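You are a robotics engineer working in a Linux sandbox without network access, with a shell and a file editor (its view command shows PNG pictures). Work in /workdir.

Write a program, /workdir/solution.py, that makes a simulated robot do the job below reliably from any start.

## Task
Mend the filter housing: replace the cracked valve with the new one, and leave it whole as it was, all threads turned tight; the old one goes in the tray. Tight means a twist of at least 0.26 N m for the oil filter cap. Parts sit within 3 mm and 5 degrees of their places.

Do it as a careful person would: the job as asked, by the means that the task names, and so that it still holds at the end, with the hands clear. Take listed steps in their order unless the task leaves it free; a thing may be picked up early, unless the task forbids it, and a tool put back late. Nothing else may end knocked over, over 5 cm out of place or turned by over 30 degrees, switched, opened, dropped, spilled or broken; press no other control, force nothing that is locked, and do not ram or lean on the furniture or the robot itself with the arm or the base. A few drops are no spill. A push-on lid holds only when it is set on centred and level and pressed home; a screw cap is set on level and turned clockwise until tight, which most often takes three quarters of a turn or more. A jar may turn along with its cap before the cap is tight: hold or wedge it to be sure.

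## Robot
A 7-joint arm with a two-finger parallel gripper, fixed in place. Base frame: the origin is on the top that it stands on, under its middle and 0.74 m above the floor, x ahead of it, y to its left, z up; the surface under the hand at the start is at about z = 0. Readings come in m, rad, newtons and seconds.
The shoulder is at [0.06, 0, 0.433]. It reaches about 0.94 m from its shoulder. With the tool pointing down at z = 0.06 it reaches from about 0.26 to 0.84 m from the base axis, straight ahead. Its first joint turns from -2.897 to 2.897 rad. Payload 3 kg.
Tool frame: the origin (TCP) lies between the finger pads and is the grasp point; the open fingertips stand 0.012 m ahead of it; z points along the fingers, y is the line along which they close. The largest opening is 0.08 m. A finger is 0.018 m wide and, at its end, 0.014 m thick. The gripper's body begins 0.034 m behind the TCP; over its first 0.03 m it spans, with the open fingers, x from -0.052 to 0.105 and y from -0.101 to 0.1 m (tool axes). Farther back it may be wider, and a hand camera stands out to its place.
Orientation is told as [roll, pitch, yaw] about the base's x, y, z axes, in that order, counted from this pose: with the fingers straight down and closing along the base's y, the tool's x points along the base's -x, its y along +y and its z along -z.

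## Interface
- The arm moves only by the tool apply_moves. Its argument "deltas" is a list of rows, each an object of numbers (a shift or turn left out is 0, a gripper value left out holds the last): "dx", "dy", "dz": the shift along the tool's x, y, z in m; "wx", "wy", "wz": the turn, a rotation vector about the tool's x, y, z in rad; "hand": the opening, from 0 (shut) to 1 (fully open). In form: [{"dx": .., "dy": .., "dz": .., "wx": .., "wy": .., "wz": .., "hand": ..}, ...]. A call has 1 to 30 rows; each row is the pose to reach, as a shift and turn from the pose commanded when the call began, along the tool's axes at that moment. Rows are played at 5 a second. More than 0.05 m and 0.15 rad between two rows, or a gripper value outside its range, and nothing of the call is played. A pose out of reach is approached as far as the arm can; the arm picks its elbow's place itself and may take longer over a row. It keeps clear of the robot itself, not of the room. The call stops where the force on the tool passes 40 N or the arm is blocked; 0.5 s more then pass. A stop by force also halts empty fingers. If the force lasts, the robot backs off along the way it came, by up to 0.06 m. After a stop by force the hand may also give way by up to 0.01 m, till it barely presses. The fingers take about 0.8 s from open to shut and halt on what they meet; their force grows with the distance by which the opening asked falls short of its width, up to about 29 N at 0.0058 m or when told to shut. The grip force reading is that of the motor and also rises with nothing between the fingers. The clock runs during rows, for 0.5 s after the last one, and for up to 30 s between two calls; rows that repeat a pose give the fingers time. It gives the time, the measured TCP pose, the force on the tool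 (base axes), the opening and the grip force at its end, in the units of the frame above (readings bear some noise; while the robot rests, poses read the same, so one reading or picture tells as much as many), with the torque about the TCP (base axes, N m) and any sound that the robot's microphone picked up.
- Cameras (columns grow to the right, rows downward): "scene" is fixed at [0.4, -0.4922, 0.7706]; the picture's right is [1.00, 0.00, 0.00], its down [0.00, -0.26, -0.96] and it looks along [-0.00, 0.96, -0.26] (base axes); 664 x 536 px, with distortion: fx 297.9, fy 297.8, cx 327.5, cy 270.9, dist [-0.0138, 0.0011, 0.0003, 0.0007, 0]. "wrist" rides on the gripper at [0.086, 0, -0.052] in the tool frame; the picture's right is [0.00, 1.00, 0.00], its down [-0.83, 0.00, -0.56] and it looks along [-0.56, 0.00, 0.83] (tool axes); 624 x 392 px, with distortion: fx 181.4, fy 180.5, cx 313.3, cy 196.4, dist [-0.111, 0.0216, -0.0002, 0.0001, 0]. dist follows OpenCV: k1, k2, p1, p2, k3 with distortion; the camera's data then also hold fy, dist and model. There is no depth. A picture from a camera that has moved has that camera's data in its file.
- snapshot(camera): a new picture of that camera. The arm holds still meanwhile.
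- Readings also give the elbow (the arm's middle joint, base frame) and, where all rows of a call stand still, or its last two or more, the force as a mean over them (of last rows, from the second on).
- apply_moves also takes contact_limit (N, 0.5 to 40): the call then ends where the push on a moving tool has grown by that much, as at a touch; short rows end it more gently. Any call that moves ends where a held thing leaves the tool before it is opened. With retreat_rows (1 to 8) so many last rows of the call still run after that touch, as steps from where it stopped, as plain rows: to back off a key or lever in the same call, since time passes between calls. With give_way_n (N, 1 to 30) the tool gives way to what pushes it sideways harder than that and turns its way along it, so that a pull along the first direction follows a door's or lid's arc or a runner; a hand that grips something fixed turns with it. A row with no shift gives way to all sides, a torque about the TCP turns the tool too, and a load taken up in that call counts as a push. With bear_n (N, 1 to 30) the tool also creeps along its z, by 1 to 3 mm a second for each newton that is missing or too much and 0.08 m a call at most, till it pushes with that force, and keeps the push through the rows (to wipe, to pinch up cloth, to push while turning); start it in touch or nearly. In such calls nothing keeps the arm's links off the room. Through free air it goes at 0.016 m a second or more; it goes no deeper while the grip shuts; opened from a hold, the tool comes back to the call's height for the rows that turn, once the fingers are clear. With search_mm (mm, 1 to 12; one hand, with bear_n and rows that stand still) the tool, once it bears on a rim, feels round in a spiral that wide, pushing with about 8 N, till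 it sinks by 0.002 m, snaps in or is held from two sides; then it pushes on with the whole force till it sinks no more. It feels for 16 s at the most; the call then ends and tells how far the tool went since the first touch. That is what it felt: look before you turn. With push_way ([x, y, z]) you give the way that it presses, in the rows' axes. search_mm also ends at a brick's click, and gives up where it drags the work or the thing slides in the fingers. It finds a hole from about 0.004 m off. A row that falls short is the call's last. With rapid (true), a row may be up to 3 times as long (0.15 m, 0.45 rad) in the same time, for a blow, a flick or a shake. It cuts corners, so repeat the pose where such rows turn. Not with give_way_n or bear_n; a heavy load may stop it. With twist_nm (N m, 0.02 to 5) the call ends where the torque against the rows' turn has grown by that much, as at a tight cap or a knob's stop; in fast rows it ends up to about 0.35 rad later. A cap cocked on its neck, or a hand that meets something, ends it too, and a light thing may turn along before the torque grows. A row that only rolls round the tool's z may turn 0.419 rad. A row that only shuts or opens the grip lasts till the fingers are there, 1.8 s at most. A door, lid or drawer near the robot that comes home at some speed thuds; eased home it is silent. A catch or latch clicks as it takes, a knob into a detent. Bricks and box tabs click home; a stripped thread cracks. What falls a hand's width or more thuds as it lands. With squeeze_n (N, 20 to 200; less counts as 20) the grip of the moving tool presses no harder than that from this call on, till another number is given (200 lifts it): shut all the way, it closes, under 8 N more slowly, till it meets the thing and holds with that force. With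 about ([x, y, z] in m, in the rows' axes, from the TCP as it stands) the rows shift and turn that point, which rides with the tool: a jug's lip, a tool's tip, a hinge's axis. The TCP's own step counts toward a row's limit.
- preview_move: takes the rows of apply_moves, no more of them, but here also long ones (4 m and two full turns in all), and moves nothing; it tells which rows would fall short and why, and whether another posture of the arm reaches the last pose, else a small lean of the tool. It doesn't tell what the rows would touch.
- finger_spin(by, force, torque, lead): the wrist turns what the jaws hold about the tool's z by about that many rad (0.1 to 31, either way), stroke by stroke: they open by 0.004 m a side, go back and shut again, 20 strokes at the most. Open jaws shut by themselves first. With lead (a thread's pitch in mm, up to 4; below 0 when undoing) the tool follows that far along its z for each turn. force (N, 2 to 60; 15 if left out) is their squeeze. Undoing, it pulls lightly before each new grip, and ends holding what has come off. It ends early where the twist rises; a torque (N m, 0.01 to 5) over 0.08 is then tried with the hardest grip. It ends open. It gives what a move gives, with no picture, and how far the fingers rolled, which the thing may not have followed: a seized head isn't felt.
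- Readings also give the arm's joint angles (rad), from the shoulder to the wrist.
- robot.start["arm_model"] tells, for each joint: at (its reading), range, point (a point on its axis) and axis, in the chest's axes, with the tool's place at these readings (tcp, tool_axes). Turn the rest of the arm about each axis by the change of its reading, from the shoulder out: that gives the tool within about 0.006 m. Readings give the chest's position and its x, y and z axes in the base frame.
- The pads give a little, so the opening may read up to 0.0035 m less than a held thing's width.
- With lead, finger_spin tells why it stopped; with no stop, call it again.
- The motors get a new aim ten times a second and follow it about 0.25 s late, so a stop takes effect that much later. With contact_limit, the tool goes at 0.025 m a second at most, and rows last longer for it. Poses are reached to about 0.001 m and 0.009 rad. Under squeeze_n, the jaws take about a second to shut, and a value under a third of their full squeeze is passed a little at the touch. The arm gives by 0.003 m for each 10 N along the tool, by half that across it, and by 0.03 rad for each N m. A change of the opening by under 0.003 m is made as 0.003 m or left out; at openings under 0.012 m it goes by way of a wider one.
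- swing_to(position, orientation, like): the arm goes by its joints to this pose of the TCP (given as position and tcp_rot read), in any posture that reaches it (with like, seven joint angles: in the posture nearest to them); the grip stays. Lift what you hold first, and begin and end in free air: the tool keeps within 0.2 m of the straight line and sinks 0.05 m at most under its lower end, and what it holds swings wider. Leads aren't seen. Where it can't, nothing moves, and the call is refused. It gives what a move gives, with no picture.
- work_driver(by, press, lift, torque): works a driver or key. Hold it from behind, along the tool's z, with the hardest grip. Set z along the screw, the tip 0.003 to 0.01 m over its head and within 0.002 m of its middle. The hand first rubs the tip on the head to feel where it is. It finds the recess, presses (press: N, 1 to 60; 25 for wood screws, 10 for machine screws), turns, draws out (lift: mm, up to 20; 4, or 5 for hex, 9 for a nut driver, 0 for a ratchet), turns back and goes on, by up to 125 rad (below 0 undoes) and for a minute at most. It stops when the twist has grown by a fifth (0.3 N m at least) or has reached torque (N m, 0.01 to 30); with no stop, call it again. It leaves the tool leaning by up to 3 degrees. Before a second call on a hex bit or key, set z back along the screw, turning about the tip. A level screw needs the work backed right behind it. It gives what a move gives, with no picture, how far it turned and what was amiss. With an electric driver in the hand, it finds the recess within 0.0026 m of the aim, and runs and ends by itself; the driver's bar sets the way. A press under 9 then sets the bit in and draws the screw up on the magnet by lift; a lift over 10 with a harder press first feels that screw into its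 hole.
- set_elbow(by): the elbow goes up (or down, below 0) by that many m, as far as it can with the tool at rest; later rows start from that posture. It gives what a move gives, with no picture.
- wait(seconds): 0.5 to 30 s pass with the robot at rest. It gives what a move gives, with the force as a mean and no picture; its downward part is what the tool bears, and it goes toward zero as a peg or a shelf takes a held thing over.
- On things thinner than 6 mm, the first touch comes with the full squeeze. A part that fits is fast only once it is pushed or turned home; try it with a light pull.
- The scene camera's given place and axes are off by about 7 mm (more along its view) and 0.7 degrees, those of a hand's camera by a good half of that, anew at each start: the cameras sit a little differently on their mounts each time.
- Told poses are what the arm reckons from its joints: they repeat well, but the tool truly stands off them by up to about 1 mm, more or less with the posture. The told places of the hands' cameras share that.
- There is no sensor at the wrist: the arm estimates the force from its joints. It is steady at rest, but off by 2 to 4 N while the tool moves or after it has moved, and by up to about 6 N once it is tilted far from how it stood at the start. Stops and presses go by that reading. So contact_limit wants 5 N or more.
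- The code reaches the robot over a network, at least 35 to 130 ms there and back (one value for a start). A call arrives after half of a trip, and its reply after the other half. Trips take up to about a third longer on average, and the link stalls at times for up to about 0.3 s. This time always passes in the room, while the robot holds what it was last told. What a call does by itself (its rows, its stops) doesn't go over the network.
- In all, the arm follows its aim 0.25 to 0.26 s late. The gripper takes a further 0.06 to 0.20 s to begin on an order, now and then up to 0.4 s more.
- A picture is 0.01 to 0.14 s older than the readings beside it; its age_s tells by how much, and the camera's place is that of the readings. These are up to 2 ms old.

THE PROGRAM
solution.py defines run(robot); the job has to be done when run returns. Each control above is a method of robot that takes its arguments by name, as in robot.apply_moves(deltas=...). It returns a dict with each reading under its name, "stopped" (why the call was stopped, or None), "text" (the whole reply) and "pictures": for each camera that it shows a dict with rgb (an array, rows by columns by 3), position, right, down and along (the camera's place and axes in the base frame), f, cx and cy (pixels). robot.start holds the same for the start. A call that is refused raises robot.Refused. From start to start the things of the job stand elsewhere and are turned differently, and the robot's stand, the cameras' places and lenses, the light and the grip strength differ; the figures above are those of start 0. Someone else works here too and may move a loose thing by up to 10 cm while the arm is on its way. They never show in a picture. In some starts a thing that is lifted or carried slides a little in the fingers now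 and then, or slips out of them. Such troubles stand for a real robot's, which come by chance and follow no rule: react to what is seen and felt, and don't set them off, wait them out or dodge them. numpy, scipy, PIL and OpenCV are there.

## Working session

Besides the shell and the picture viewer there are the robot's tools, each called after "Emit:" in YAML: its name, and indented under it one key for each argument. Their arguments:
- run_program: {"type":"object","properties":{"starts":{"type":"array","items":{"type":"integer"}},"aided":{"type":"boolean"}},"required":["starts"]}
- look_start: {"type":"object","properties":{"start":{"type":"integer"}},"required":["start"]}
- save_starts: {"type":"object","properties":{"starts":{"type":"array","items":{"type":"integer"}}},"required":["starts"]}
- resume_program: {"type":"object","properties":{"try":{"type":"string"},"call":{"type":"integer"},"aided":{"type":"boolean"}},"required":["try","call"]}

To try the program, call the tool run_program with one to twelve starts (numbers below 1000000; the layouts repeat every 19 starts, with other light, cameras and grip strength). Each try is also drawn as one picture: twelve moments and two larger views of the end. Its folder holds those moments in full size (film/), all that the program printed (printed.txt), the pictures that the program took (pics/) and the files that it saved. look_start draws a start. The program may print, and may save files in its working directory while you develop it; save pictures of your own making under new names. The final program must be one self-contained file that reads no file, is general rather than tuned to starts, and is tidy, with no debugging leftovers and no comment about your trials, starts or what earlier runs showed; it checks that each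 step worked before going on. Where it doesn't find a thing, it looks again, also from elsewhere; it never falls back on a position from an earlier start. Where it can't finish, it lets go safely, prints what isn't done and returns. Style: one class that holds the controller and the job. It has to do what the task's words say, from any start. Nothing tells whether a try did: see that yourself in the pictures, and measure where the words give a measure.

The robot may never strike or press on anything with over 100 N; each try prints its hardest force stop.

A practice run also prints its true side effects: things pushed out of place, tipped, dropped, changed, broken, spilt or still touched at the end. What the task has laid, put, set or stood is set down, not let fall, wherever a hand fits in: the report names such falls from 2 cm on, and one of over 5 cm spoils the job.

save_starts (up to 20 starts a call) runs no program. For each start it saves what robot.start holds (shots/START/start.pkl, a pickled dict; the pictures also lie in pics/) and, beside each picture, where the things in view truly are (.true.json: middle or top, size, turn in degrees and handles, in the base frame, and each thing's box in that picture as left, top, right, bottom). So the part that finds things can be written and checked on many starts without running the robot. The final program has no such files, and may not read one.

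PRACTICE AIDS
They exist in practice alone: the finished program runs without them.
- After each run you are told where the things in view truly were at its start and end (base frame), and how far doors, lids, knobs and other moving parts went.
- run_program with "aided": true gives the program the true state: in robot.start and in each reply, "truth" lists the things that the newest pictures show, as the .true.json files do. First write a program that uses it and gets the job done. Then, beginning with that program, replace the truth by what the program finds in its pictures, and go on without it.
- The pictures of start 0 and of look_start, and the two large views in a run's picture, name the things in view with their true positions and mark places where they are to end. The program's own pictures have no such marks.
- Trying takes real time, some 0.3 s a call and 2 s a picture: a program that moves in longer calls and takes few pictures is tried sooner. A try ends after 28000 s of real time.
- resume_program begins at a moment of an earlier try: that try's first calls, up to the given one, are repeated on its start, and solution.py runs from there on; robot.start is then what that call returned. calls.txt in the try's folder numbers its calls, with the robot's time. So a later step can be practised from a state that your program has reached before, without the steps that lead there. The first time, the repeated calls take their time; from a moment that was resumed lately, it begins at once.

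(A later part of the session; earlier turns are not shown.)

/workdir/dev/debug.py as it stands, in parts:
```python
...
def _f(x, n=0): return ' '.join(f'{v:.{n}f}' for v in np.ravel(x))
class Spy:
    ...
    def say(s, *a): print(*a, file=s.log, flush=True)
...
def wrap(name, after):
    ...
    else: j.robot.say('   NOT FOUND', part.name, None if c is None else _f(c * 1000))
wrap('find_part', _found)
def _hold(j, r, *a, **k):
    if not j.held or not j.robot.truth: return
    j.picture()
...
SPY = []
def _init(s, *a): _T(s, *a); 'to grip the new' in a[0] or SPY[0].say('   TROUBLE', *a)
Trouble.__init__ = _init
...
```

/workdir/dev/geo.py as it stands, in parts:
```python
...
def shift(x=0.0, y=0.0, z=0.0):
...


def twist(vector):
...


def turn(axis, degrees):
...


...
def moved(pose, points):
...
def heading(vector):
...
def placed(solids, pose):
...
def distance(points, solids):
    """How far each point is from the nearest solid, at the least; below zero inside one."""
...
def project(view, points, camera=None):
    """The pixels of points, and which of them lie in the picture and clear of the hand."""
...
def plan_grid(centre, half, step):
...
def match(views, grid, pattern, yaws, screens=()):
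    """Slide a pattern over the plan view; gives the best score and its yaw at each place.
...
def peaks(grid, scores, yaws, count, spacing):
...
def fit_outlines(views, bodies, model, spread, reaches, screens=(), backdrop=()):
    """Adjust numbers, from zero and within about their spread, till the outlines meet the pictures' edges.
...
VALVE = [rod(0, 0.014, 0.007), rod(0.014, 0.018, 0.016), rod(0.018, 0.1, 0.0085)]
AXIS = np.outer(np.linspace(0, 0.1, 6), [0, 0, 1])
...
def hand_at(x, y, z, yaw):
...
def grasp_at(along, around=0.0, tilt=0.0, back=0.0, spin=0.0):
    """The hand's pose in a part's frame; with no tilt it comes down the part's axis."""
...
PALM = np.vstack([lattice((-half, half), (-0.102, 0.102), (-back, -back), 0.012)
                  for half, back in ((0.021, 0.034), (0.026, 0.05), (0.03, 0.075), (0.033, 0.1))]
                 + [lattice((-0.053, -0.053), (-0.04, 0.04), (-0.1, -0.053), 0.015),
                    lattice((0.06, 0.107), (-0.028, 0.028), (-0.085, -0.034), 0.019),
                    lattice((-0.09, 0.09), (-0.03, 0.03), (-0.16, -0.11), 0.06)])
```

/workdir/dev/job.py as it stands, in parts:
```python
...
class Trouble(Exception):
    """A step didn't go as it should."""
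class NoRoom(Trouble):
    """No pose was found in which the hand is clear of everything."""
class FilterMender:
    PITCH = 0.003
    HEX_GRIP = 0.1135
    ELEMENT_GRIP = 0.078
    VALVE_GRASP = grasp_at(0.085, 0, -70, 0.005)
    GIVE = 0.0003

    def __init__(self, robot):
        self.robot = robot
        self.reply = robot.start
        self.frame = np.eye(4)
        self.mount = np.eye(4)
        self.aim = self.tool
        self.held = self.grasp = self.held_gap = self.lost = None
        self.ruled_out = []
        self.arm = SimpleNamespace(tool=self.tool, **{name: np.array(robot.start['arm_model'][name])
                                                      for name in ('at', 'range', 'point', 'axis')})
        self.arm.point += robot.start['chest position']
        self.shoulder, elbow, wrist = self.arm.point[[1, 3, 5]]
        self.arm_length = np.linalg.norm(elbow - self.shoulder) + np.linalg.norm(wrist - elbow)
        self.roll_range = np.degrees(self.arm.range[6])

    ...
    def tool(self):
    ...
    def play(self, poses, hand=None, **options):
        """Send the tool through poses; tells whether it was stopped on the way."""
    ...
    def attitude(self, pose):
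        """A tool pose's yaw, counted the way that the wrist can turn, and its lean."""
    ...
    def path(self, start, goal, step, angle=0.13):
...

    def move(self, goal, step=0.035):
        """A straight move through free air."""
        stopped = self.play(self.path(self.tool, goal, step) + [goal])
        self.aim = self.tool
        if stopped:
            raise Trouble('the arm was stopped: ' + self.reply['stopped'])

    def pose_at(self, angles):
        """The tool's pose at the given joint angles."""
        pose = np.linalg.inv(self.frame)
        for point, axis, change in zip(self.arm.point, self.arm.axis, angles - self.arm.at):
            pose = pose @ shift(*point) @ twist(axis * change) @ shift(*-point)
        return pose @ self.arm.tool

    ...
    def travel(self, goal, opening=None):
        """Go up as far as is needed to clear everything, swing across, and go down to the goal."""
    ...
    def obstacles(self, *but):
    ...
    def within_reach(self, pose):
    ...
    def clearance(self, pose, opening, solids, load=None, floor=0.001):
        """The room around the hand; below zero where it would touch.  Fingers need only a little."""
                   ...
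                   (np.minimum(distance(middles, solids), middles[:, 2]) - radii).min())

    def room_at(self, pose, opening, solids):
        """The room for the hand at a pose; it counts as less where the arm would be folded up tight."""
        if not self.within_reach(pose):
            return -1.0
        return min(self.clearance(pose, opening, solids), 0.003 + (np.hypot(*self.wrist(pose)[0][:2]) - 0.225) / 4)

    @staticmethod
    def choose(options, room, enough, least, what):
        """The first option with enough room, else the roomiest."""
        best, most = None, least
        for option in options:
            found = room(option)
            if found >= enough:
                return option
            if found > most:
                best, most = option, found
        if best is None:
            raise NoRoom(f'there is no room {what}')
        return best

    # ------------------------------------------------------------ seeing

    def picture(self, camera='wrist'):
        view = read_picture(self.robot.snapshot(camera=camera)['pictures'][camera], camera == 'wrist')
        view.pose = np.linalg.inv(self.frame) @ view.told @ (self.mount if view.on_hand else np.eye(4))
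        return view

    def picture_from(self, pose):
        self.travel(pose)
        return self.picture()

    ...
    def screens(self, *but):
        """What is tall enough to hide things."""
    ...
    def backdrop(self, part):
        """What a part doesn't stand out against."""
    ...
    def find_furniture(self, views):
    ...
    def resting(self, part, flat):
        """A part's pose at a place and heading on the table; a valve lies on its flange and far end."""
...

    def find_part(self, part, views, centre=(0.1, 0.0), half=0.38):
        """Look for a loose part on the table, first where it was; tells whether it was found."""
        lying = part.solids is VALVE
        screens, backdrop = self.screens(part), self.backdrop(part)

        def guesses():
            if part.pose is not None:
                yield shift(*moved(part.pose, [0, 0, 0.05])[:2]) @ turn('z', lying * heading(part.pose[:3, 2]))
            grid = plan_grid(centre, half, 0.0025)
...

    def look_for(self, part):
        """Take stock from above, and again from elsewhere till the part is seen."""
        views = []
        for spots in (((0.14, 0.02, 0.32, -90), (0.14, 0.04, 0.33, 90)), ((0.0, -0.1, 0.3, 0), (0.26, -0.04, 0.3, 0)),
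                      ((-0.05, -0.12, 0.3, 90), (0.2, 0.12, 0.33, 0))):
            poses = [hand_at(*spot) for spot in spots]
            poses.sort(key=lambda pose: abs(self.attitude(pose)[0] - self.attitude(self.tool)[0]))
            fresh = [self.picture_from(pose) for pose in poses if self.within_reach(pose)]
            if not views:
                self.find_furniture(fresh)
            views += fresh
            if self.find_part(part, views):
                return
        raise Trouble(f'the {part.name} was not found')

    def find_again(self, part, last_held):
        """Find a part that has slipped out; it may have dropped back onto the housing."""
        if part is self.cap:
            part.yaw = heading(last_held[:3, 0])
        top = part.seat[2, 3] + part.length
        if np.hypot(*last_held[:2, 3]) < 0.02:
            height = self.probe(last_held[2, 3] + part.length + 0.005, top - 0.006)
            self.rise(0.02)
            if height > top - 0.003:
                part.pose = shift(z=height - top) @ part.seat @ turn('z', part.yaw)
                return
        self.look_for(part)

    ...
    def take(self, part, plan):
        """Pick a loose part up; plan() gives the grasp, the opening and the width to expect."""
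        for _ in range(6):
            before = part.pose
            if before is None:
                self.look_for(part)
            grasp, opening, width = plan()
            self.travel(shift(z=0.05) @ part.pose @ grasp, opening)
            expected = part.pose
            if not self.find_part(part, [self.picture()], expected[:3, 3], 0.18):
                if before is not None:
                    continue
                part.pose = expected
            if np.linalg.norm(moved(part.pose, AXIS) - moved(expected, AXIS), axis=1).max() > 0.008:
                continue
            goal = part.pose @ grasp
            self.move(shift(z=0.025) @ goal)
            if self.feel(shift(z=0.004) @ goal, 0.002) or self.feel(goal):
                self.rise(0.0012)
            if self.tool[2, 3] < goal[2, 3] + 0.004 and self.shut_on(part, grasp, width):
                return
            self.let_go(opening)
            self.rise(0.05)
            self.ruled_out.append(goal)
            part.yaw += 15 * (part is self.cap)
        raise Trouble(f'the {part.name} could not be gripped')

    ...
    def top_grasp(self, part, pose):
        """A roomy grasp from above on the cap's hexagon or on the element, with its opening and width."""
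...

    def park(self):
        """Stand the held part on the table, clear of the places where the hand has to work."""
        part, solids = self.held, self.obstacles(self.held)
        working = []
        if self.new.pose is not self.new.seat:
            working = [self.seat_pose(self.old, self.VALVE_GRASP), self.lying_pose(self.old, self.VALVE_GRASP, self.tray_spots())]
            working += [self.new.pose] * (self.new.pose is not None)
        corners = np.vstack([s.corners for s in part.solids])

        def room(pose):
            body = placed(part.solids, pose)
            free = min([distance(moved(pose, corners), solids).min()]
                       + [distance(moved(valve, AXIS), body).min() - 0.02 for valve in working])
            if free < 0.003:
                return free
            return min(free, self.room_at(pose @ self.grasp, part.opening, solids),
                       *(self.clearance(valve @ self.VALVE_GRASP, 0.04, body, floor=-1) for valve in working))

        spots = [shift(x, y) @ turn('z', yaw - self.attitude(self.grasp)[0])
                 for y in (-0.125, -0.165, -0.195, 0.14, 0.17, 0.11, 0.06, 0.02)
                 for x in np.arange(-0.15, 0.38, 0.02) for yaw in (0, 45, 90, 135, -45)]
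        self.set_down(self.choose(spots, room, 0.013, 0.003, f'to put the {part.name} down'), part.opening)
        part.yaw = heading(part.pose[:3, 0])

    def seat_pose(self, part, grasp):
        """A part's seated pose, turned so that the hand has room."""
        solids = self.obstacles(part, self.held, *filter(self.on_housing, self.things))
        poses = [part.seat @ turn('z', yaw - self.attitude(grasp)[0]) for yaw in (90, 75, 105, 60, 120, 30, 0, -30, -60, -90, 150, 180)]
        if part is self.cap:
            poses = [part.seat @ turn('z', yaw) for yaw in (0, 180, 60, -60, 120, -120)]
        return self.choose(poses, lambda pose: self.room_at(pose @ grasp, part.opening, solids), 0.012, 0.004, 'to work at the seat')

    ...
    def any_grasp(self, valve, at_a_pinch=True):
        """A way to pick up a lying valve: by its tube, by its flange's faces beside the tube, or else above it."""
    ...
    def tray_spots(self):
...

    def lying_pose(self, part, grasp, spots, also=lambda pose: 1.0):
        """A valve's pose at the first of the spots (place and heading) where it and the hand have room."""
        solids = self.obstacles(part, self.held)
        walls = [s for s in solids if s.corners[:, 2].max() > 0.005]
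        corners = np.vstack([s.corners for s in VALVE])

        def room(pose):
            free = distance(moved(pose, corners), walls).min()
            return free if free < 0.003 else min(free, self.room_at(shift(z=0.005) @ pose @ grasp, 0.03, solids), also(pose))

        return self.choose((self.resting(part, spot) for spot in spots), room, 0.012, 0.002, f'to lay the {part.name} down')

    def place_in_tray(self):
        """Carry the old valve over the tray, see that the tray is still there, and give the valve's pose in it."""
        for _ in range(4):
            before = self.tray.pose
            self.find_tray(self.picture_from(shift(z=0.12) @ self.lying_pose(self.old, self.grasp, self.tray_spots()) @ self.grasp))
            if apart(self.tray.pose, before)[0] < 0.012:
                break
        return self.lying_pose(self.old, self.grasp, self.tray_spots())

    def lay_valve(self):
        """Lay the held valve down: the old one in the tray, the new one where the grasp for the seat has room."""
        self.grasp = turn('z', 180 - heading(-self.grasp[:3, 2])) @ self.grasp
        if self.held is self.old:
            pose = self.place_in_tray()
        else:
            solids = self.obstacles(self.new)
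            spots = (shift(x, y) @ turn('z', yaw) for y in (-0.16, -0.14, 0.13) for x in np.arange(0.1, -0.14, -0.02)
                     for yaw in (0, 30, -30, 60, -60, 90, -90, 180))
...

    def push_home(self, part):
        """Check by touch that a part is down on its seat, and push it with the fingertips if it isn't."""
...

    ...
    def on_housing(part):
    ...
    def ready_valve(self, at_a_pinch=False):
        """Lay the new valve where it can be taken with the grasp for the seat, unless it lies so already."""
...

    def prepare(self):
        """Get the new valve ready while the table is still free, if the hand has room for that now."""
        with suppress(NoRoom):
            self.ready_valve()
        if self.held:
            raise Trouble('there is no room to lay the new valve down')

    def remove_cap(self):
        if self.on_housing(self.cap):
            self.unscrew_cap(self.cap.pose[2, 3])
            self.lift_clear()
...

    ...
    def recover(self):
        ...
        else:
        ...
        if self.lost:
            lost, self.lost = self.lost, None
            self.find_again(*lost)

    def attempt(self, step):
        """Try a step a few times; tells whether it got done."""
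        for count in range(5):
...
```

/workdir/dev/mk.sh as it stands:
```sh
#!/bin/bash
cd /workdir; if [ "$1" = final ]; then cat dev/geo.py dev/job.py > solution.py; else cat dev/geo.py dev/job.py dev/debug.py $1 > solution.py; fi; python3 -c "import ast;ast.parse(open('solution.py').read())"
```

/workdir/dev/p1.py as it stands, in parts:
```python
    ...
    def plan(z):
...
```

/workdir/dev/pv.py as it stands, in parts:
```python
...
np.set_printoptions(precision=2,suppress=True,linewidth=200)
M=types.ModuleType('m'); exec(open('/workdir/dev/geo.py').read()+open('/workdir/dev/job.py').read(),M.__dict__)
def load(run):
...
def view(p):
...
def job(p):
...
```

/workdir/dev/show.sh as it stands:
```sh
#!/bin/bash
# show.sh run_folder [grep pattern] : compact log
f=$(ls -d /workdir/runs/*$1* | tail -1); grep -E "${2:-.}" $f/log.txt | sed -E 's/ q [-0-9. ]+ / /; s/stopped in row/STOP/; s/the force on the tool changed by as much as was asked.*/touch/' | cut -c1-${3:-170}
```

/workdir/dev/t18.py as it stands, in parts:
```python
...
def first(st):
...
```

```bash
cd /workdir && cat > dev/t20.py <<'E'
import sys; sys.path.insert(0,'dev')
from pv import *
P=load('034_start71'); p=P[-1]
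j=M.FilterMender(SimpleNamespace(start=pickle.load(open('shots/14/start.pkl','rb')))); j.frame,j.mount=p['frame'],p['mount']
for t in j.things: t.pose=p['poses'][t.name]
g,o,w=j.any_grasp(j.new); j.held=j.new; j.grasp=g; j.held_gap=0.003
def sd(pose,opening):
    T=pose@j.grasp; print(T.round(3)); sol=j.obstacles(j.new)
    print(j.room_at(T,0.03,sol))
    for dz in range(0,130,10):
        Q=M.shift(z=dz/1000)@T; d=M.distance(M.moved(Q,M.PALM),M.placed(M.CAP,j.cap.pose)); print(dz,round(d.min()*1000,1),M.PALM[d.argmin()])
j.set_down=sd; j.lay_valve()
E
python3 dev/t20.py
```

```text
[[-1.   -0.   -0.   -0.12]
 [-0.    1.   -0.09 -0.17]
 [ 0.   -0.09 -1.    0.02]
 [ 0.    0.    0.    1.  ]]
-0.08203705739829646
0 -29.8 [ 0.01  0.04 -0.03]
10 -26.7 [ 0.01  0.04 -0.03]
20 -17.7 [ 0.    0.05 -0.03]
30 -8.7 [ 0.    0.07 -0.03]
40 -4.3 [ 0.    0.03 -0.03]
50 -3.7 [ 0.    0.07 -0.03]
60 -7.7 [ 0.01  0.04 -0.03]
70 1.3 [ 0.    0.05 -0.03]
80 10.3 [ 0.    0.07 -0.03]
90 19.2 [ 0.01  0.08 -0.03]
100 29.2 [-0.01  0.08 -0.03]
110 38.2 [-0.01  0.09 -0.03]
120 47.2 [-0.01  0.1  -0.03]
```

```bash
cd /workdir && cat > dev/t21.py <<'E'
import sys; sys.path.insert(0,'dev')
from pv import *
import os
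seen=set()
for d in sorted(glob.glob('runs/03[0-9]_start*'),reverse=True):
    st=int(d.split('start')[1])%19
    if st in seen or not os.path.exists(d+'/pics.pkl') or os.path.getsize(d+'/pics.pkl')<5e6: continue
    P=pickle.load(open(d+'/pics.pkl','rb')); q=[p for p in P if p['held']=='old valve']
    if not q: continue
    seen.add(st); p=q[0]; o=p['poses']
    print(st,d[5:],'valve',(M.moved(o['new valve'],[0,0,.05])[:2]*1000).round(),round(M.heading(o['new valve'][:3,2])),'cap',(o['cap'][:2,3]*1000).round(),'el',(o['element'][:2,3]*1000).round())
E
python3 dev/t21.py | sort -n; dev/show.sh 034_start74 . 150 | grep -E "FOUND|TROUBLE|take" | head -20
```

```text
0 033_start0 valve [ 100. -160.] 0 cap [-150.  140.] el [-70. 140.]
1 033_start1 valve [ 100. -160.] -90 cap [-150. -125.] el [ -70. -125.]
2 034_start59 valve [ 100. -160.] 0 cap [ -90. -195.] el [-150.  140.]
6 034_start63 valve [  60. -160.] 0 cap [370.  60.] el [ -50. -195.]
7 034_start64 valve [ 100. -160.] 180 cap [170. 110.] el [-150.  110.]
8 030_start8 valve [ 101. -160.] 0 cap [-150. -126.] el [ -70. -164.]
9 034_start66 valve [ 100. -160.] 180 cap [-150.  110.] el [-130. -125.]
10 030_start10 valve [ 100. -160.] 0 cap [-150. -125.] el [ -70. -124.]
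11 030_start11 valve [ 101. -160.] 0 cap [-150. -125.] el [ -69. -165.]
12 034_start69 valve [ 100. -160.] 0 cap [-150. -125.] el [ -70. -125.]
13 030_start13 valve [ 100. -160.] 0 cap [-130. -166.] el [ -70. -195.]
14 034_start71 valve [ 80. 117.] 135 cap [-130. -125.] el [  70. -125.]
15 030_start15 valve [ 100. -159.] -90 cap [-110. -165.] el [-150.  111.]
16 030_start16 valve [ 100. -160.] 0 cap [-150. -125.] el [ -69. -125.]
17 034_start74 valve [146. 122.] 179 cap [-110. -165.] el [  70. -125.]
18 033_start18 valve [ 100. -160.] 0 cap [-130. -165.] el [-150.  140.]
   FOUND new valve 145.8 111.7 13.1 err 1.4 1.1 0.1 tilt 95/94
13 swing<travel<take t35 p 179.4 91.0 309.3 F -1 -1 1 Tz-0.35 gap80.1 
14 set_fingers<travel<take t36 p 179.3 91.0 309.2 F -1 -1 1 Tz-0.33 gap16.0 
15 move<travel<take t39 p 179.7 89.7 68.4 F -0 1 1 Tz-0.24 gap16.0 
16 snapshot picture<take<ready_valve
   FOUND new valve 144.8 121.3 13.1 err 0.4 10.7 0.1 tilt 95/94
17 move<travel<take t42 p 180.2 89.7 84.4 F 1 0 -1 Tz-0.15 gap16.0 
18 swing<travel<take t43 p 176.8 98.0 84.2 F 1 -1 1 Tz-0.15 gap16.0 
19 move<travel<take t44 p 176.3 97.8 69.1 F -0 -1 2 Tz-0.25 gap16.0 
20 snapshot picture<take<ready_valve
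   FOUND new valve 145.8 121.9 13.1 err 1.4 11.3 0.1 tilt 95/94
21 move<take<ready_valve t46 p 179.5 100.7 43.8 F 0 -1 2 Tz-0.23 gap16.0 
22 feel<take<ready_valve t48 p 179.4 101.0 36.3 F -1 -2 3 Tz-0.25 gap16.2 STOP 7: touch
23 move<rise<take t49 p 179.4 101.0 37.2 F -0 -2 1 Tz-0.33 gap16.0 
24 set_fingers<let_go<take t50 p 179.4 101.0 37.1 F -1 -2 1 Tz-0.33 gap16.0 
25 move<rise<take t51 p 179.4 100.0 87.3 F -1 -0 -1 Tz-0.26 gap16.0 
137 move<travel<take t254 p 242.8 -109.6 85.0 F 1 2 0 Tz-0.26 gap31.9 
138 swing<travel<take t256 p 220.6 -23.7 76.1 F 1 -1 0 Tz-0.23 gap31.9 
139 swing<travel<take t257 p 177.6 110.1 85.7 F -1 -2 1 Tz-0.32 gap31.9 
140 set_fingers<travel<take t258 p 177.5 110.2 85.6 F -1 -1 1 Tz-0.35 gap17.9 
```

```bash
cd /workdir && cat > dev/ov.py <<'E'
# ov.py RUN:n[:part] ... : draws the believed pose of a part on pictures
import sys; sys.path.insert(0,'dev')
from pv import *
ims=[]
for a in sys.argv[1:]:
    run,n,*name=a.split(':'); name=name[0] if name else 'new'
    p=[p for p in load(run) if p['n']==int(n)][0]; v=view(p); j=job(p); part=getattr(j,name)
    im=cv2.resize(np.ascontiguousarray(p['pic']['rgb'][:,:,::-1]),None,fx=2,fy=2)
    pose=part.pose if p['held']!=part.name else p['tool']@np.linalg.inv(p['grasp'])
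    if pose is not None:
        for s in M.placed(part.solids,pose):
            px,_=M.project(v,s.corners); cv2.polylines(im,[cv2.convexHull(np.int32(px*2))],True,(0,255,0),1)
    if j.leaflet.pose is not None:
        px,ok=M.project(v,M.moved(j.leaflet.pose,[(x,0,0) for x in np.arange(-.21,.21,.01)]))
        for q in px[ok]: cv2.circle(im,tuple(np.int32(q*2)),2,(0,0,255),-1)
    ims.append(cv2.resize(im[:600,174:1074],(750,500)))
if len(ims)%2 and len(ims)>1: ims.append(ims[0]*0)
cv2.imwrite('/workdir/tmp/s.png',np.vstack([np.hstack(ims[i:i+2]) for i in range(0,len(ims),2)]))
E
python3 dev/ov.py 034_start74:16 034_start71:168
```

```text
(no output)
```

View /workdir/tmp/s.png

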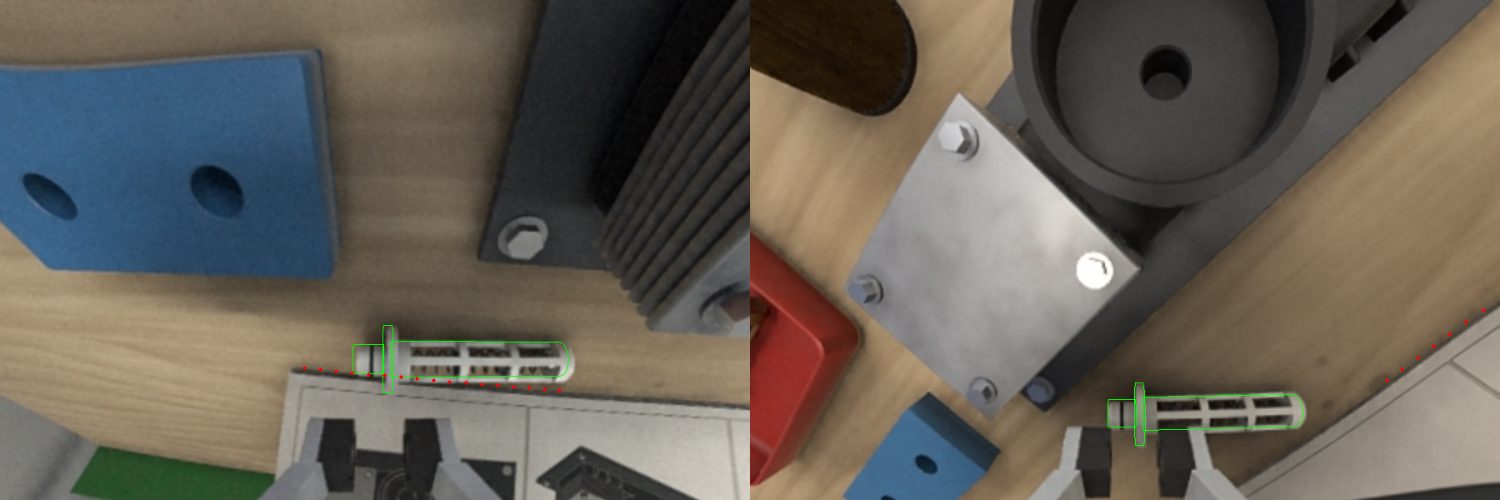

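```bash
cd /workdir && cat > dev/ed.py <<'E'
s=open('/workdir/dev/job.py').read()
def rep(a,b,n=1):
    global s
    assert s.count(a)==n,(a,s.count(a))
    s=s.replace(a,b)
def between(a,b,new):
    global s
    i=s.index(a); j=s.index(b,i); s=s[:i]+new+s[j:]
def save(): open('/workdir/dev/job.py','w').write(s)
E
python3 - <<'E'
import sys; sys.path.insert(0,'/workdir/dev')
from ed import *
between("    def move(self","    def pose_at",'''    def move(self, goal, step=0.035):
        """A straight move through free air; on the way down it ends at a light touch."""
        careful = {'contact_limit': 14} if goal[2, 3] < self.tool[2, 3] - 0.003 else {}
        stopped = self.play(self.path(self.tool, goal, 0.005 if careful else step) + [goal], **careful)
        self.aim = self.tool
        if stopped:
            raise Trouble('the arm was stopped: ' + self.reply['stopped'])

''')
between("    @staticmethod\n    def choose","    # ------------------------------------------------------------ seeing",'''    @staticmethod
    def choose(options, room, enough, least, what, check=lambda option: True):
        """Of the options that pass the check, the first with enough room, else the roomiest."""
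        tight = []
        for option in options:
            found = room(option)
            if found >= enough and check(option):
                return option
            if least < found < enough:
                tight.append((found, option))
        for _, option in sorted(tight, key=lambda pair: -pair[0]):
            if check(option):
                return option
        raise NoRoom(f'there is no room {what}')

''')
between("    def find_part","    def look_for",'''    def fit_part(self, part, views, flat, reaches):
        """Adjust a place and heading on the table till the part's outline fits; also gives the share that fits."""
        lying, base = part.solids is VALVE, np.linalg.inv(flat) @ self.resting(part, flat)

        def place(numbers):
            return flat @ shift(*numbers[:2]) @ twist([0, 0, numbers[2] * lying])

        numbers, share = max((fit_outlines(views, [(part.solids, tone)], lambda numbers, view: (place(numbers) @ base, view.pose),
                                           np.array([0.005, 0.005, 0.1]), reaches, self.screens(part), self.backdrop(part))
                              for tone in part.tones), key=lambda fit: fit[1])
        return self.resting(part, place(numbers) @ turn('z', part.yaw)), share

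    def still_there(self, part, views):
        """Whether a part is seen where it was; its pose is refined if so."""
        flat = shift(*moved(part.pose, [0, 0, 0.05])[:2]) @ turn('z', (part.solids is VALVE) * heading(part.pose[:3, 2]))
        pose, share = self.fit_part(part, views, flat, (4, 3, 2))
        if share < 0.55 or np.linalg.norm(moved(pose, AXIS) - moved(part.pose, AXIS), axis=1).max() > 0.005:
            return False
        part.pose = pose
        return True

    def find_part(self, part, views):
        """Look for a loose part all over the table; tells whether it was found."""
        lying, grid = part.solids is VALVE, plan_grid((0.1, 0.0), 0.38, 0.0025)
        scores, yaws = match(views, grid, part.pattern, range(0, 360, 6) if lying else [0], self.screens(part))
        scores[distance(grid + [0, 0, 0.012], self.obstacles(part)) < 0.003] = -np.inf
        best = 0.55
        for score, guess in peaks(grid, scores, yaws, 4, 0.04):
            if score < 0.45 or best > 0.7:
                break
            for flat in [guess, guess @ turn('z', 180)][:1 + lying]:
                pose, share = self.fit_part(part, views, flat, (6, 4, 2))
                if share > best:
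                    best, part.pose = share, pose
        return best > 0.55

''')
between("    def look_for","    def find_again",'''    def survey(self, spots):
        """Pictures from above, taken at those of the spots (place and yaw) that are within reach."""
        poses = sorted((hand_at(*spot) for spot in spots), key=lambda pose: abs(self.attitude(pose)[0] - self.attitude(self.tool)[0]))
        return [self.picture_from(pose) for pose in poses if self.within_reach(pose)]

    def take_stock(self):
        """Look over the table from above and follow whatever has been moved."""
        views = self.survey(self.LOOKOUTS[0])
        self.find_furniture(views)
        for part in (self.cap, self.element, self.new):
            if part.pose is not None and part is not self.held and not self.on_housing(part):
                self.still_there(part, views) or self.find_part(part, views)
        return views

    def look_for(self, part):
        """Look for a part from above, and again from elsewhere till it is seen."""
        part.pose = None
        views = self.take_stock()
        for spots in self.LOOKOUTS[1:]:
            if self.find_part(part, views):
                return
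            views += self.survey(spots)
        if not self.find_part(part, views):
            raise Trouble(f'the {part.name} was not found')

''')
rep("    GIVE = 0.0003\n",'''    GIVE = 0.0003
    LOOKOUTS = (((0.14, 0.02, 0.32, -90), (0.14, 0.04, 0.33, 90)), ((0.0, -0.1, 0.3, 0), (0.26, -0.04, 0.3, 0)),
                ((-0.05, -0.12, 0.3, 90), (0.2, 0.12, 0.33, 0)))
''')
between("            before = part.pose\n            if before is None:","            goal = part.pose @ grasp\n            self.move(shift(z=0.025)",'''            just_found = part.pose is None
            if just_found:
                self.look_for(part)
            grasp, opening, width = plan()
            if not self.still_there(part, [self.picture_from(shift(z=0.085) @ part.pose @ grasp, opening)]) and not just_found:
                part.pose = None
                continue
''')
rep("""    def picture_from(self, pose):
        self.travel(pose)""","""    def picture_from(self, pose, opening=None):
        self.travel(pose, opening)""")
between("    def park(self)","    def seat_pose",'''    def parking_spot(self, part, grasp):
        """Where the cap or element can stand, clear of the places where the hand has yet to handle a valve."""
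        solids, corners = self.obstacles(part), np.vstack([s.corners for s in part.solids])
        valves = []
        if not self.on_housing(self.new):
            valves = [self.seat_pose(self.old, self.VALVE_GRASP), self.lying_pose(self.old, self.VALVE_GRASP, self.tray_spots())]
            valves += [pose for pose in (self.new.pose, self.bench) if pose is not None]

        def room(spot):
            free = distance(moved(spot, corners), solids).min()
            body = placed(part.solids, spot)
            for valve in valves:
                if free > 0.003:
                    free = min(free, distance(moved(valve, AXIS), body).min() - 0.02,
                               self.clearance(valve @ self.VALVE_GRASP, 0.04, body, floor=-1))
            return min(free, hand_room(turned(spot))) if free > 0.003 else -1

        def hand_room(pose):
            return min(self.room_at(pose @ grasp, part.opening, solids), 0.013)

        def turned(spot):
            return max((spot @ turn('z', yaw - self.attitude(grasp)[0]) for yaw in (0, 45, 90, 135, -45)), key=hand_room)

        spots = (shift(x, y) for y in (-0.125, -0.165, -0.195, 0.14, 0.17, 0.11, 0.06, 0.02) for x in np.arange(-0.15, 0.38, 0.02))
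        return turned(self.choose(spots, room, 0.013, 0.003, f'to put the {part.name} down', lambda spot: self.leaves_room(part, spot)))

    def leaves_room(self, part, pose):
        """Whether what has yet to come off the housing can be put down once a part is at a pose."""
        before, part.pose = part.pose, pose
        try:
            if self.on_housing(self.old):
                if self.on_housing(self.cap):
                    self.parking_spot(self.cap, grasp_at(self.HEX_GRIP))
                elif self.on_housing(self.element):
                    self.parking_spot(self.element, grasp_at(self.ELEMENT_GRIP))
            return True
        except NoRoom:
            return False
        finally:
            part.pose = before

    def park(self):
        part = self.held
        self.set_down(self.parking_spot(part, self.grasp), part.opening)
        part.yaw = heading(part.pose[:3, 0])

''')
between("    def lying_pose","    def place_in_tray",'''    def lying_pose(self, part, grasp, spots):
        """A valve's pose at the first of the spots (place and heading) where it and the hand have room."""
        solids = self.obstacles(part, self.held)
        walls = [s for s in solids if s.corners[:, 2].max() > 0.005]
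        corners = np.vstack([s.corners for s in VALVE])

        def room(pose):
            free = distance(moved(pose, corners), walls).min()
            for hand in [grasp, self.VALVE_GRASP][:1 + (part is self.new)]:
                if free > 0.002:
                    free = min(free, self.room_at(shift(z=0.005) @ pose @ hand, 0.036, solids))
            return free

        return self.choose((self.resting(part, spot) for spot in spots), room, 0.012, 0.002, f'to lay the {part.name} down',
                           lambda pose: part is self.old or self.leaves_room(part, pose))

    def bench_pose(self, grasp):
        """Where the new valve can be laid with one grasp and taken again with the grasp for the seat."""
        return self.lying_pose(self.new, grasp, (shift(x, y) @ turn('z', yaw) for y in (-0.16, -0.14, 0.13)
                                                 for x in np.arange(0.1, -0.14, -0.02) for yaw in (0, 180, 30, -30, 60, -60, 90, -90)))

''')
between("        if self.held is self.old:\n            pose = self.place_in_tray()","    def push_home",'''        self.set_down(self.place_in_tray() if self.held is self.old else self.bench_pose(self.grasp), self.held_gap + 0.014)

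''')
rep("self.held = self.grasp = self.held_gap = self.lost = None","self.held = self.grasp = self.held_gap = self.lost = self.bench = None")
between("    def prepare","    def remove_cap",'''    def prepare(self):
        """Get the new valve ready while the table is free; if the hand has no room for that yet, keep a place for it."""
        try:
            self.ready_valve()
        except NoRoom:
            if self.held:
                raise
            self.bench = self.bench_pose(self.VALVE_GRASP)

''')
rep("""            lost, self.lost = self.lost, None
            self.find_again(*lost)
""","""            lost, self.lost = self.lost, None
            self.find_again(*lost)
        elif self.cap.pose is not None:
            self.take_stock()
""")
save()
E
cat > dev/mc.py <<'E'
# offline Monte Carlo of the planning chain
import sys,time; sys.path.insert(0,'dev')
from t18 import *
from multiprocessing import Pool
def go(a):
    st,seed=a; r=np.random.default_rng(seed); j,p=first(st); t0=time.process_time()
    if seed:
        j.leaflet.pose=j.leaflet.pose@M.shift(*r.uniform(-.004,.004,2))@M.turn('z',r.uniform(-1.5,1.5))
        j.tray.pose=j.tray.pose@M.shift(*r.uniform(-.003,.003,2))@M.turn('z',r.uniform(-1.5,1.5))
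        j.new.pose=M.shift(*r.uniform(-.0015,.0015,2))@j.new.pose
    out=[]; f=lambda P,z=0:'(%d,%d)'%tuple((M.moved(P,[0,0,z])[:2]*1000).round())
    def take(part,plan):
        g,o,w=plan(); out.append(('T' if w>.01 else 'F' if o<.017 else 'P')+'%d'%(1000*j.room_at(part.pose@g,o,j.obstacles(part)))); j.held,j.grasp,j.held_gap=part,g,w
    def set_down(pose,o):
        v=j.held.solids is M.VALVE
        out.append(j.held.name[:3]+f(pose,.05)+('h%d'%round(M.heading(pose[:3,2])) if v else '')+'r%d'%(1000*j.room_at(M.shift(z=.005*v)@pose@j.grasp,o,j.obstacles(j.held)))); j.held.pose=pose; j.held=None
    j.take,j.set_down,j.rise=take,set_down,lambda *a:0
    try:
        j.prepare()
        j.held,j.grasp=j.cap,M.grasp_at(j.HEX_GRIP,60); j.park()
        j.held,j.grasp=j.element,j.top_grasp(j.element,j.element.pose)[0]; j.park()
        j.seat_pose(j.old,j.VALVE_GRASP); j.old.pose=j.lying_pose(j.old,j.VALVE_GRASP,j.tray_spots())
        j.ready_valve(True); take(j.new,j.seat_grasp); j.new.pose=j.seat_pose(j.new,j.grasp); j.held=None
        for q in (j.element,j.cap): take(q,lambda:j.top_grasp(q,q.pose)); q.pose=j.seat_pose(q,j.grasp); j.held=None
    except M.Trouble as e: out.append('FAIL '+str(e))
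    return st,seed,' '.join(out),round(time.process_time()-t0)
if __name__=='__main__':
    n=int(sys.argv[1]); sts=[int(a) for a in sys.argv[2:]] or range(19)
    R=Pool(os.cpu_count()).map(go,[(st,s) for st in sts for s in range(n)],1)
    for st in sts:
        rows=[r for r in R if r[0]==st]; print(st,rows[0][2],'cpu',max(r[3] for r in rows))
        for r in rows[1:]:
            if 'FAIL' in r[2] or ' P' in ' '+r[2]: print('    ',r[1],r[2])
E
nproc; time OMP_NUM_THREADS=1 OPENBLAS_NUM_THREADS=1 python3 dev/mc.py 4
```

```text
2
0 T12 new(100,-160)h0r20 cap(-150,140)r14 ele(-50,140)r19 T13 T19 T14 cpu 1
1 T11 new(100,-160)h-30r17 cap(-150,-125)r13 ele(-70,-165)r18 T12 T15 T13 cpu 1
2 F4 new(100,-160)h0r23 cap(-90,-195)r13 ele(-150,140)r13 T13 T14 T13 cpu 2
3 T6 new(80,-160)h0r12 cap(-110,-165)r17 ele(-150,140)r26 T13 T23 T17 cpu 1
4 T10 new(80,-160)h-30r13 cap(-130,-165)r13 ele(-30,140)r14 T12 T14 T13 cpu 1
5 T12 new(80,-160)h0r12 cap(-130,-165)r13 ele(-70,-195)r15 T13 T12 T13 cpu 1
6 T6 new(80,-160)h-60r12 cap(370,60)r47 ele(-70,-195)r6 T12 T16 T31 cpu 3
7 F17 new(100,-160)h180r32 cap(170,110)r35 ele(-150,110)r26 T18 T23 T35 cpu 3
8 F15 new(100,-160)h0r23 cap(-90,-165)r21 ele(-150,-195)r7 T13 T20 T21 cpu 2
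9 F7 new(100,-160)h180r32 cap(-150,110)r13 ele(-130,-125)r13 T18 T13 T21 cpu 2
10 T17 new(100,-160)h0r20 cap(-110,-165)r16 ele(190,140)r20 T13 T19 T16 cpu 1
11 T13 new(100,-160)h0r20 cap(-130,-125)r13 ele(-90,-195)r15 T13 T13 T13 cpu 1
12 F14 new(100,-160)h0r23 cap(-150,-125)r17 ele(-70,-165)r18 T13 T15 T17 cpu 1
13 T12 new(100,-160)h0r20 cap(-90,-165)r13 ele(330,110)r6 T13 T44 T13 cpu 2
14 cap(-130,-125)r13 ele(-90,-195)r15 F4 new(100,-160)h90r36 T10 T13 T13 cpu 3
15 T5 new(100,-160)h-60r20 cap(-150,110)r17 ele(-70,-125)r14 T12 T14 T17 cpu 2
16 T15 new(100,-160)h0r18 cap(-90,-165)r22 ele(-150,-195)r8 T13 T21 T22 cpu 3
17 F10 new(100,-160)h180r35 cap(-150,110)r27 ele(-110,-125)r16 T17 T16 T27 cpu 4
18 T13 new(100,-160)h0r20 cap(-130,-165)r13 ele(-150,140)r24 T13 T22 T13 cpu 1
real	1m7.914s
user	2m11.718s
sys	0m0.787s
```

```bash
cd /workdir && python3 - <<'E'
import sys; sys.path.insert(0,'/workdir/dev')
from ed import *
rep("""        self.aim = self.tool
        if stopped:
            raise Trouble""","""        self.aim = self.tool
        if stopped:
            self.ruled_out.append(goal)
            raise Trouble""")
save()
d=open('dev/debug.py').read()
d=d.replace("wrap('find_part', _found)","""wrap('find_part', _found)
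wrap('still_there', _found)
wrap('fit_part', lambda j, r, part, *a: j.robot.say('   fit', part.name, _f(moved(r[0], [0, 0, .05])[:2] * 1000), 'share %.2f' % r[1]))""")
d=d.replace("'to grip the new' in a[0] or","'to grip the new' in a[0] or 'there is no room to put' in a[0] or")
open('dev/debug.py','w').write(d)
E
dev/mk.sh
```

```text
(no output)
```

Emit:
run_program:
  starts: [65,71,74,61,60,72,70,57]
  aided: true

```text
start 65: the program ran to its end; ended at 792 s after 368 calls; force stops 1, the hardest at 57 N; side effects: none; picture: runs/035_start65/film.png
truly, at the start (base frame, m): new valve middle [0.466, 0.465, 0.013], turned -109.0 degrees; oil filter cap middle [0.301, 0.435, 0.106], turned 45.0 degrees; scrap tray top [0.576, 0.555, 0.004], turned 45.0 degrees; leaflet middle [0.19, 0.575, 0.133], turned 44.0 degrees; tray middle [0.576, 0.555, 0.014], turned 45.0 degrees
truly, at the end (base frame, m): oil filter cap middle [0.301, 0.435, 0.106], turned 52.0 degrees; cracked valve middle [0.585, 0.554, 0.018], turned 136.0 degrees; scrap tray top [0.576, 0.555, 0.004], turned 45.0 degrees; leaflet middle [0.19, 0.575, 0.133], turned 44.0 degrees; valve holder middle [0.463, 0.64, 0.01], turned 45.0 degrees; tray middle [0.576, 0.555, 0.014], turned 45.0 degrees
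fit_element: the arm was stopped: the force on the tool passed its limit at 57 N (the readings are from after the stop); the commanded pose is now the measured one
calls 368 sim 791.9 cpu 71

start 71: the program ran to its end; ended at 587 s after 292 calls; force stops 0; side effects: none; picture: runs/035_start71/film.png
truly, at the start (base frame, m): new valve middle [0.239, 0.609, 0.013], turned 112.0 degrees; oil filter cap middle [0.265, 0.47, 0.106], turned 45.0 degrees; scrap tray top [0.541, 0.591, 0.004], turned 45.0 degrees; leaflet middle [0.098, 0.691, 0.133], turned 45.0 degrees
truly, at the end (base frame, m): oil filter cap middle [0.265, 0.47, 0.106], turned 45.0 degrees; cracked valve middle [0.536, 0.594, 0.018], turned 135.0 degrees; scrap tray top [0.541, 0.591, 0.004], turned 45.0 degrees; leaflet middle [0.098, 0.691, 0.133], turned 45.0 degrees; valve holder middle [0.428, 0.675, 0.01], turned 45.0 degrees; tray middle [0.541, 0.591, 0.014], turned 45.0 degrees
calls 292 sim 586.5 cpu 26

start 74: the program ran to its end; ended at 620 s after 298 calls; force stops 0; side effects: none; picture: runs/035_start74/film.png
truly, at the start (base frame, m): new valve middle [0.324, 0.616, 0.013], turned -67.0 degrees; oil filter cap middle [0.3, 0.435, 0.106], turned 45.0 degrees; scrap tray top [0.576, 0.555, 0.004], turned 45.0 degrees; leaflet middle [0.147, 0.636, 0.133], turned 43.0 degrees
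truly, at the end (base frame, m): oil filter cap middle [0.3, 0.435, 0.106], turned 45.0 degrees; cracked valve middle [0.58, 0.551, 0.018], turned 136.0 degrees; scrap tray top [0.576, 0.555, 0.004], turned 45.0 degrees; leaflet middle [0.147, 0.636, 0.133], turned 43.0 degrees; valve holder middle [0.463, 0.64, 0.01], turned 45.0 degrees; tray middle [0.576, 0.555, 0.014], turned 45.0 degrees
calls 298 sim 619.6 cpu 26

start 61: the program ran to its end; ended at 738 s after 357 calls; force stops 0; side effects: none; picture: runs/035_start61/film.png
truly, at the start (base frame, m): new valve middle [0.459, 0.702, 0.013], turned -52.0 degrees; oil filter cap middle [0.336, 0.4, 0.106], turned 45.0 degrees; scrap tray top [0.611, 0.52, 0.004], turned 45.0 degrees; leaflet middle [0.09, 0.553, 0.133], turned 58.0 degrees
truly, at the end (base frame, m): oil filter cap middle [0.336, 0.4, 0.106], turned -14.0 degrees; cracked valve middle [0.612, 0.516, 0.018], turned 135.0 degrees; scrap tray top [0.612, 0.52, 0.004], turned 45.0 degrees; leaflet middle [0.09, 0.553, 0.133], turned 58.0 degrees; valve holder middle [0.498, 0.605, 0.01], turned 45.0 degrees; tray middle [0.612, 0.52, 0.014], turned 45.0 degrees
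calls 357 sim 738.4 cpu 43

start 60: the program ran to its end; ended at 715 s after 340 calls; force stops 0; side effects: none; picture: runs/035_start60/film.png
truly, at the start (base frame, m): new valve middle [0.609, -0.28, 0.016], turned -170.0 degrees; oil filter cap middle [0.47, -0.265, 0.106], turned -45.0 degrees; scrap tray top [0.591, -0.541, 0.004], turned -45.0 degrees; tray middle [0.591, -0.541, 0.014], turned -45.0 degrees
truly, at the end (base frame, m): oil filter cap middle [0.47, -0.265, 0.106], turned -45.0 degrees; cracked valve middle [0.59, -0.54, 0.018], turned 45.0 degrees; scrap tray top [0.591, -0.541, 0.004], turned -45.0 degrees; leaflet middle [0.701, -0.086, 0.133], turned -47.0 degrees; valve holder middle [0.675, -0.428, 0.01], turned -45.0 degrees; tray middle [0.591, -0.541, 0.014], turned -45.0 degrees
fit_valve: the new valve slipped out of the fingers
calls 340 sim 715.1 cpu 32

start 72: the program ran to its end; ended at 384 s after 185 calls; force stops 0; side effects: filter element on the floor; picture: runs/035_start72/film.png
truly, at the start (base frame, m): new valve middle [0.342, 0.682, 0.013], turned -51.0 degrees; oil filter cap middle [0.265, 0.4, 0.106], turned 45.0 degrees; scrap tray top [0.541, 0.52, 0.004], turned 45.0 degrees
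truly, at the end (base frame, m): oil filter element middle [0.89, -0.197, -0.713], turned -125.0 degrees; new valve middle [0.342, 0.682, 0.013], turned -51.0 degrees; oil filter cap middle [0.081, 0.371, 0.058], turned -30.0 degrees; cracked valve middle [0.263, 0.399, 0.079], turned 45.0 degrees; scrap tray top [0.541, 0.52, 0.004], turned 45.0 degrees
remove_element: the element slipped out of the fingers
remove_element: the element was not found
remove_element: the element was not found
remove_element: the element was not found
remove_element: the element was not found
Not done: remove element, remove valve, fit valve, fit element, fit cap
calls 185 sim 383.5 cpu 93

start 70: the program ran to its end; ended at 623 s after 292 calls; force stops 0; side effects: none; picture: runs/035_start70/film.png
truly, at the start (base frame, m): new valve middle [0.681, -0.409, 0.013], turned 15.0 degrees; oil filter cap middle [0.4, -0.265, 0.106], turned -45.0 degrees; scrap tray top [0.52, -0.541, 0.004], turned -45.0 degrees; leaflet middle [0.541, -0.101, 0.133], turned -42.0 degrees; valve holder middle [0.605, -0.428, 0.01], turned -45.0 degrees; tray middle [0.52, -0.541, 0.014], turned -45.0 degrees
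truly, at the end (base frame, m): oil filter cap middle [0.4, -0.265, 0.106], turned -45.0 degrees; cracked valve middle [0.515, -0.544, 0.018], turned 46.0 degrees; scrap tray top [0.52, -0.541, 0.004], turned -45.0 degrees; leaflet middle [0.541, -0.101, 0.133], turned -42.0 degrees; valve holder middle [0.605, -0.428, 0.01], turned -45.0 degrees; tray middle [0.52, -0.541, 0.014], turned -45.0 degrees
calls 292 sim 623.4 cpu 24

start 57: the program ran to its end; ended at 658 s after 309 calls; force stops 0; side effects: none; picture: runs/035_start57/film.png
truly, at the start (base frame, m): new valve middle [0.274, 0.618, 0.013], turned -174.0 degrees; oil filter cap middle [0.23, 0.364, 0.106], turned 45.0 degrees; scrap tray top [0.505, 0.485, 0.004], turned 45.0 degrees; leaflet middle [0.063, 0.651, 0.133], turned 45.0 degrees; valve holder middle [0.392, 0.569, 0.01], turned 45.0 degrees
truly, at the end (base frame, m): oil filter cap middle [0.23, 0.364, 0.106], turned 45.0 degrees; cracked valve middle [0.5, 0.488, 0.018], turned 135.0 degrees; scrap tray top [0.505, 0.485, 0.004], turned 45.0 degrees; valve holder middle [0.392, 0.569, 0.01], turned 45.0 degrees; leaflet middle [0.063, 0.651, 0.133], turned 45.0 degrees; tray middle [0.505, 0.485, 0.014], turned 45.0 degrees
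calls 309 sim 658.2 cpu 31
```

```bash
cd /workdir && dev/show.sh 035_start72 . 150 | grep -B16 -A6 -m1 "slipped"; echo ======; dev/show.sh 035_start65 . 150 | grep -E "FOUND|TROUBLE|RECOV|share|57 N" | cut -c1-150; dev/show.sh 035_start65 . 170 | grep -B5 -m1 "57 N"
```

```text
84 move<travel<remove_element t187 p -150.5 109.8 163.1 F 1 -0 -1 Tz-0.22 gap44.5 
85 swing<travel<remove_element t188 p 0.4 -0.5 163.5 F 1 1 -0 Tz-0.18 gap44.5 
86 set_fingers<travel<remove_element t190 p 0.1 -0.6 163.8 F 1 -0 -0 Tz-0.13 gap79.6 
87 feel<remove_element<attempt t194 p -0.1 0.4 124.6 F 0 1 1 Tz0.02 gap79.6 
88 set_fingers<shut_on<remove_element t196 p -0.4 0.2 124.5 F 1 -1 0 Tz-0.01 gap53.8 
89 set_fingers<shut_on<remove_element t196 p -0.4 0.2 124.5 F 2 -1 0 Tz-0.02 gap53.8 
90 draw_element_off<remove_element<attempt t197 p -1.8 1.3 124.8 F 6 -5 1 Tz-0.08 gap53.8 
91 draw_element_off<remove_element<attempt t198 p -3.1 1.5 133.4 F 6 -4 -9 Tz-0.26 gap53.8 
92 draw_element_off<remove_element<attempt t200 p -3.5 1.9 146.0 F 7 -2 -10 Tz-0.27 gap53.8 
93 draw_element_off<remove_element<attempt t201 p -3.8 1.8 158.2 F 6 -4 -9 Tz-0.23 gap53.8 
94 draw_element_off<remove_element<attempt t202 p -4.0 1.9 169.7 F 7 -3 -10 Tz-0.22 gap53.8 
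95 draw_element_off<remove_element<attempt t203 p -4.2 2.3 181.6 F 6 -2 -9 Tz-0.28 gap53.8 
96 draw_element_off<remove_element<attempt t204 p -5.2 2.4 193.5 F 6 -1 -9 Tz-0.15 gap53.8 
97 draw_element_off<remove_element<attempt t205 p -5.7 3.3 208.4 F 1 2 -2 Tz-0.22 gap53.8 
98 draw_element_off<remove_element<attempt t206 p -5.9 3.1 221.0 F 2 -0 -1 Tz-0.34 gap53.8 
99 swing<travel<set_down t208 p -60.0 -112.3 221.5 F 2 0 -1 Tz-0.01 gap2.7 the held thing left the tool; the commanded pose is now the measured one he
   TROUBLE the element slipped out of the fingers
100 set_fingers<let_go<recover t210 p -60.1 -112.1 221.3 F 1 -0 -0 Tz-0.03 gap30.0 heard: thud, thud
101 move<rise<recover t211 p -60.8 -111.8 281.5 F 2 -1 -1 Tz-0.17 gap30.0 
102 move<travel<picture_from t212 p -61.2 -111.9 330.1 F 3 -0 -0 Tz-0.26 gap30.0 
103 swing<travel<picture_from t214 p 140.5 39.7 329.4 F 0 -0 2 Tz0.01 gap30.0 
104 snapshot picture<picture_from<survey
   fit cap -151 111 share 1.00
======
   fit new valve 140 -97 share 0.77
   fit new valve 141 -97 share 0.50
   FOUND new valve 140.2 -96.8 13.1 err 1.8 -0.9 0.1 tilt 95/95
   fit new valve 141 -98 share 0.73
   FOUND new valve 141.5 -97.8 13.1 err 3.1 -1.9 0.1 tilt 95/95
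   fit new valve 143 -98 share 0.48
   NOT FOUND new valve 145 -102 13
   fit new valve 146 -102 share 0.81
   fit new valve 147 -102 share 0.47
   FOUND new valve 146.2 -101.8 13.1 err 0.7 -0.2 0.1 tilt 95/94
   fit new valve 147 -101 share 0.60
   FOUND new valve 146.7 -100.7 13.1 err 1.2 0.9 0.1 tilt 95/94
   fit new valve 102 -160 share 0.71
   FOUND new valve 101.8 -160.0 13.1 err 0.4 1.0 0.1 tilt 95/94
199 swing<travel<picture_from t421 p -111.9 -162.7 128.9 F 1 2 5 Tz-0.08 gap0.0 the force on the tool passed its limit at 57 N (the readings are from 
   TROUBLE the arm was stopped: the force on the tool passed its limit at 57 N (the readings are from after the stop); the commanded pose is now the m
   fit cap -90 -165 share 0.00
   NOT FOUND cap -135 -195 58
   NOT FOUND cap -135 -195 58
   fit element -150 -195 share 0.00
   NOT FOUND element None
   fit element 139 -7 share 0.00
   NOT FOUND element None
   RECOVERED new valve 0 -0 78 t0; il filter cap -135 -195 58 t0; ilter element -195 -219 46 t0; cracked valve 285 -117 18 t95;
   fit element -143 -193 share 0.07
   NOT FOUND element -195 -219 46
   fit cap -88 -171 share 0.17
   NOT FOUND cap -135 -195 58
   NOT FOUND cap -135 -195 58
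   fit element 140 -7 share 0.00
   NOT FOUND element -195 -219 46
   fit element -148 -166 share 0.10
   fit element -45 -45 share 0.00
   fit element 33 -45 share 0.00
   fit element 142 -7 share 0.00
   NOT FOUND element -195 -219 46
   fit element -196 -220 share 0.69
   fit element -119 -221 share 0.06
   FOUND element -195.8 -220.0 46.0 err -0.8 -0.9 -0.0 tilt 0/0
   fit element -195 -219 share 0.77
   FOUND element -194.7 -219.5 46.0 err 0.4 -0.3 -0.0 tilt 0/0
   fit element -195 -219 share 0.67
   FOUND element -194.5 -219.5 46.0 err 0.5 -0.3 -0.0 tilt 0/0
   fit cap -84 -162 share 0.03
   NOT FOUND cap -135 -195 58
   NOT FOUND cap -135 -195 58
   fit cap -121 -173 share 0.17
   fit cap -135 -194 share 0.97
   FOUND cap -134.8 -194.5 58.0 err 0.1 0.1 -0.0 tilt 0/0
   fit cap -135 -193 share 0.97
   FOUND cap -135.2 -193.2 58.0 err -0.3 1.3 -0.0 tilt 0/0
195 feel<probe<push_home t414 p -0.2 0.0 140.2 F -1 2 1 Tz-0.17 gap0.0 STOP 13: touch
   PROBE 127.7
196 move<rise<push_home t415 p -0.4 0.0 160.1 F -1 0 1 Tz-0.05 gap0.0 
197 move<travel<picture_from t416 p -0.1 0.1 166.3 F -0 -0 1 Tz-0.07 gap0.0 
198 swing<travel<picture_from t419 p -48.8 -131.2 151.3 F -2 1 1 Tz0.03 gap0.0 
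199 swing<travel<picture_from t421 p -111.9 -162.7 128.9 F 1 2 5 Tz-0.08 gap0.0 the force on the tool passed its limit at 57 N (the readings are from after
```

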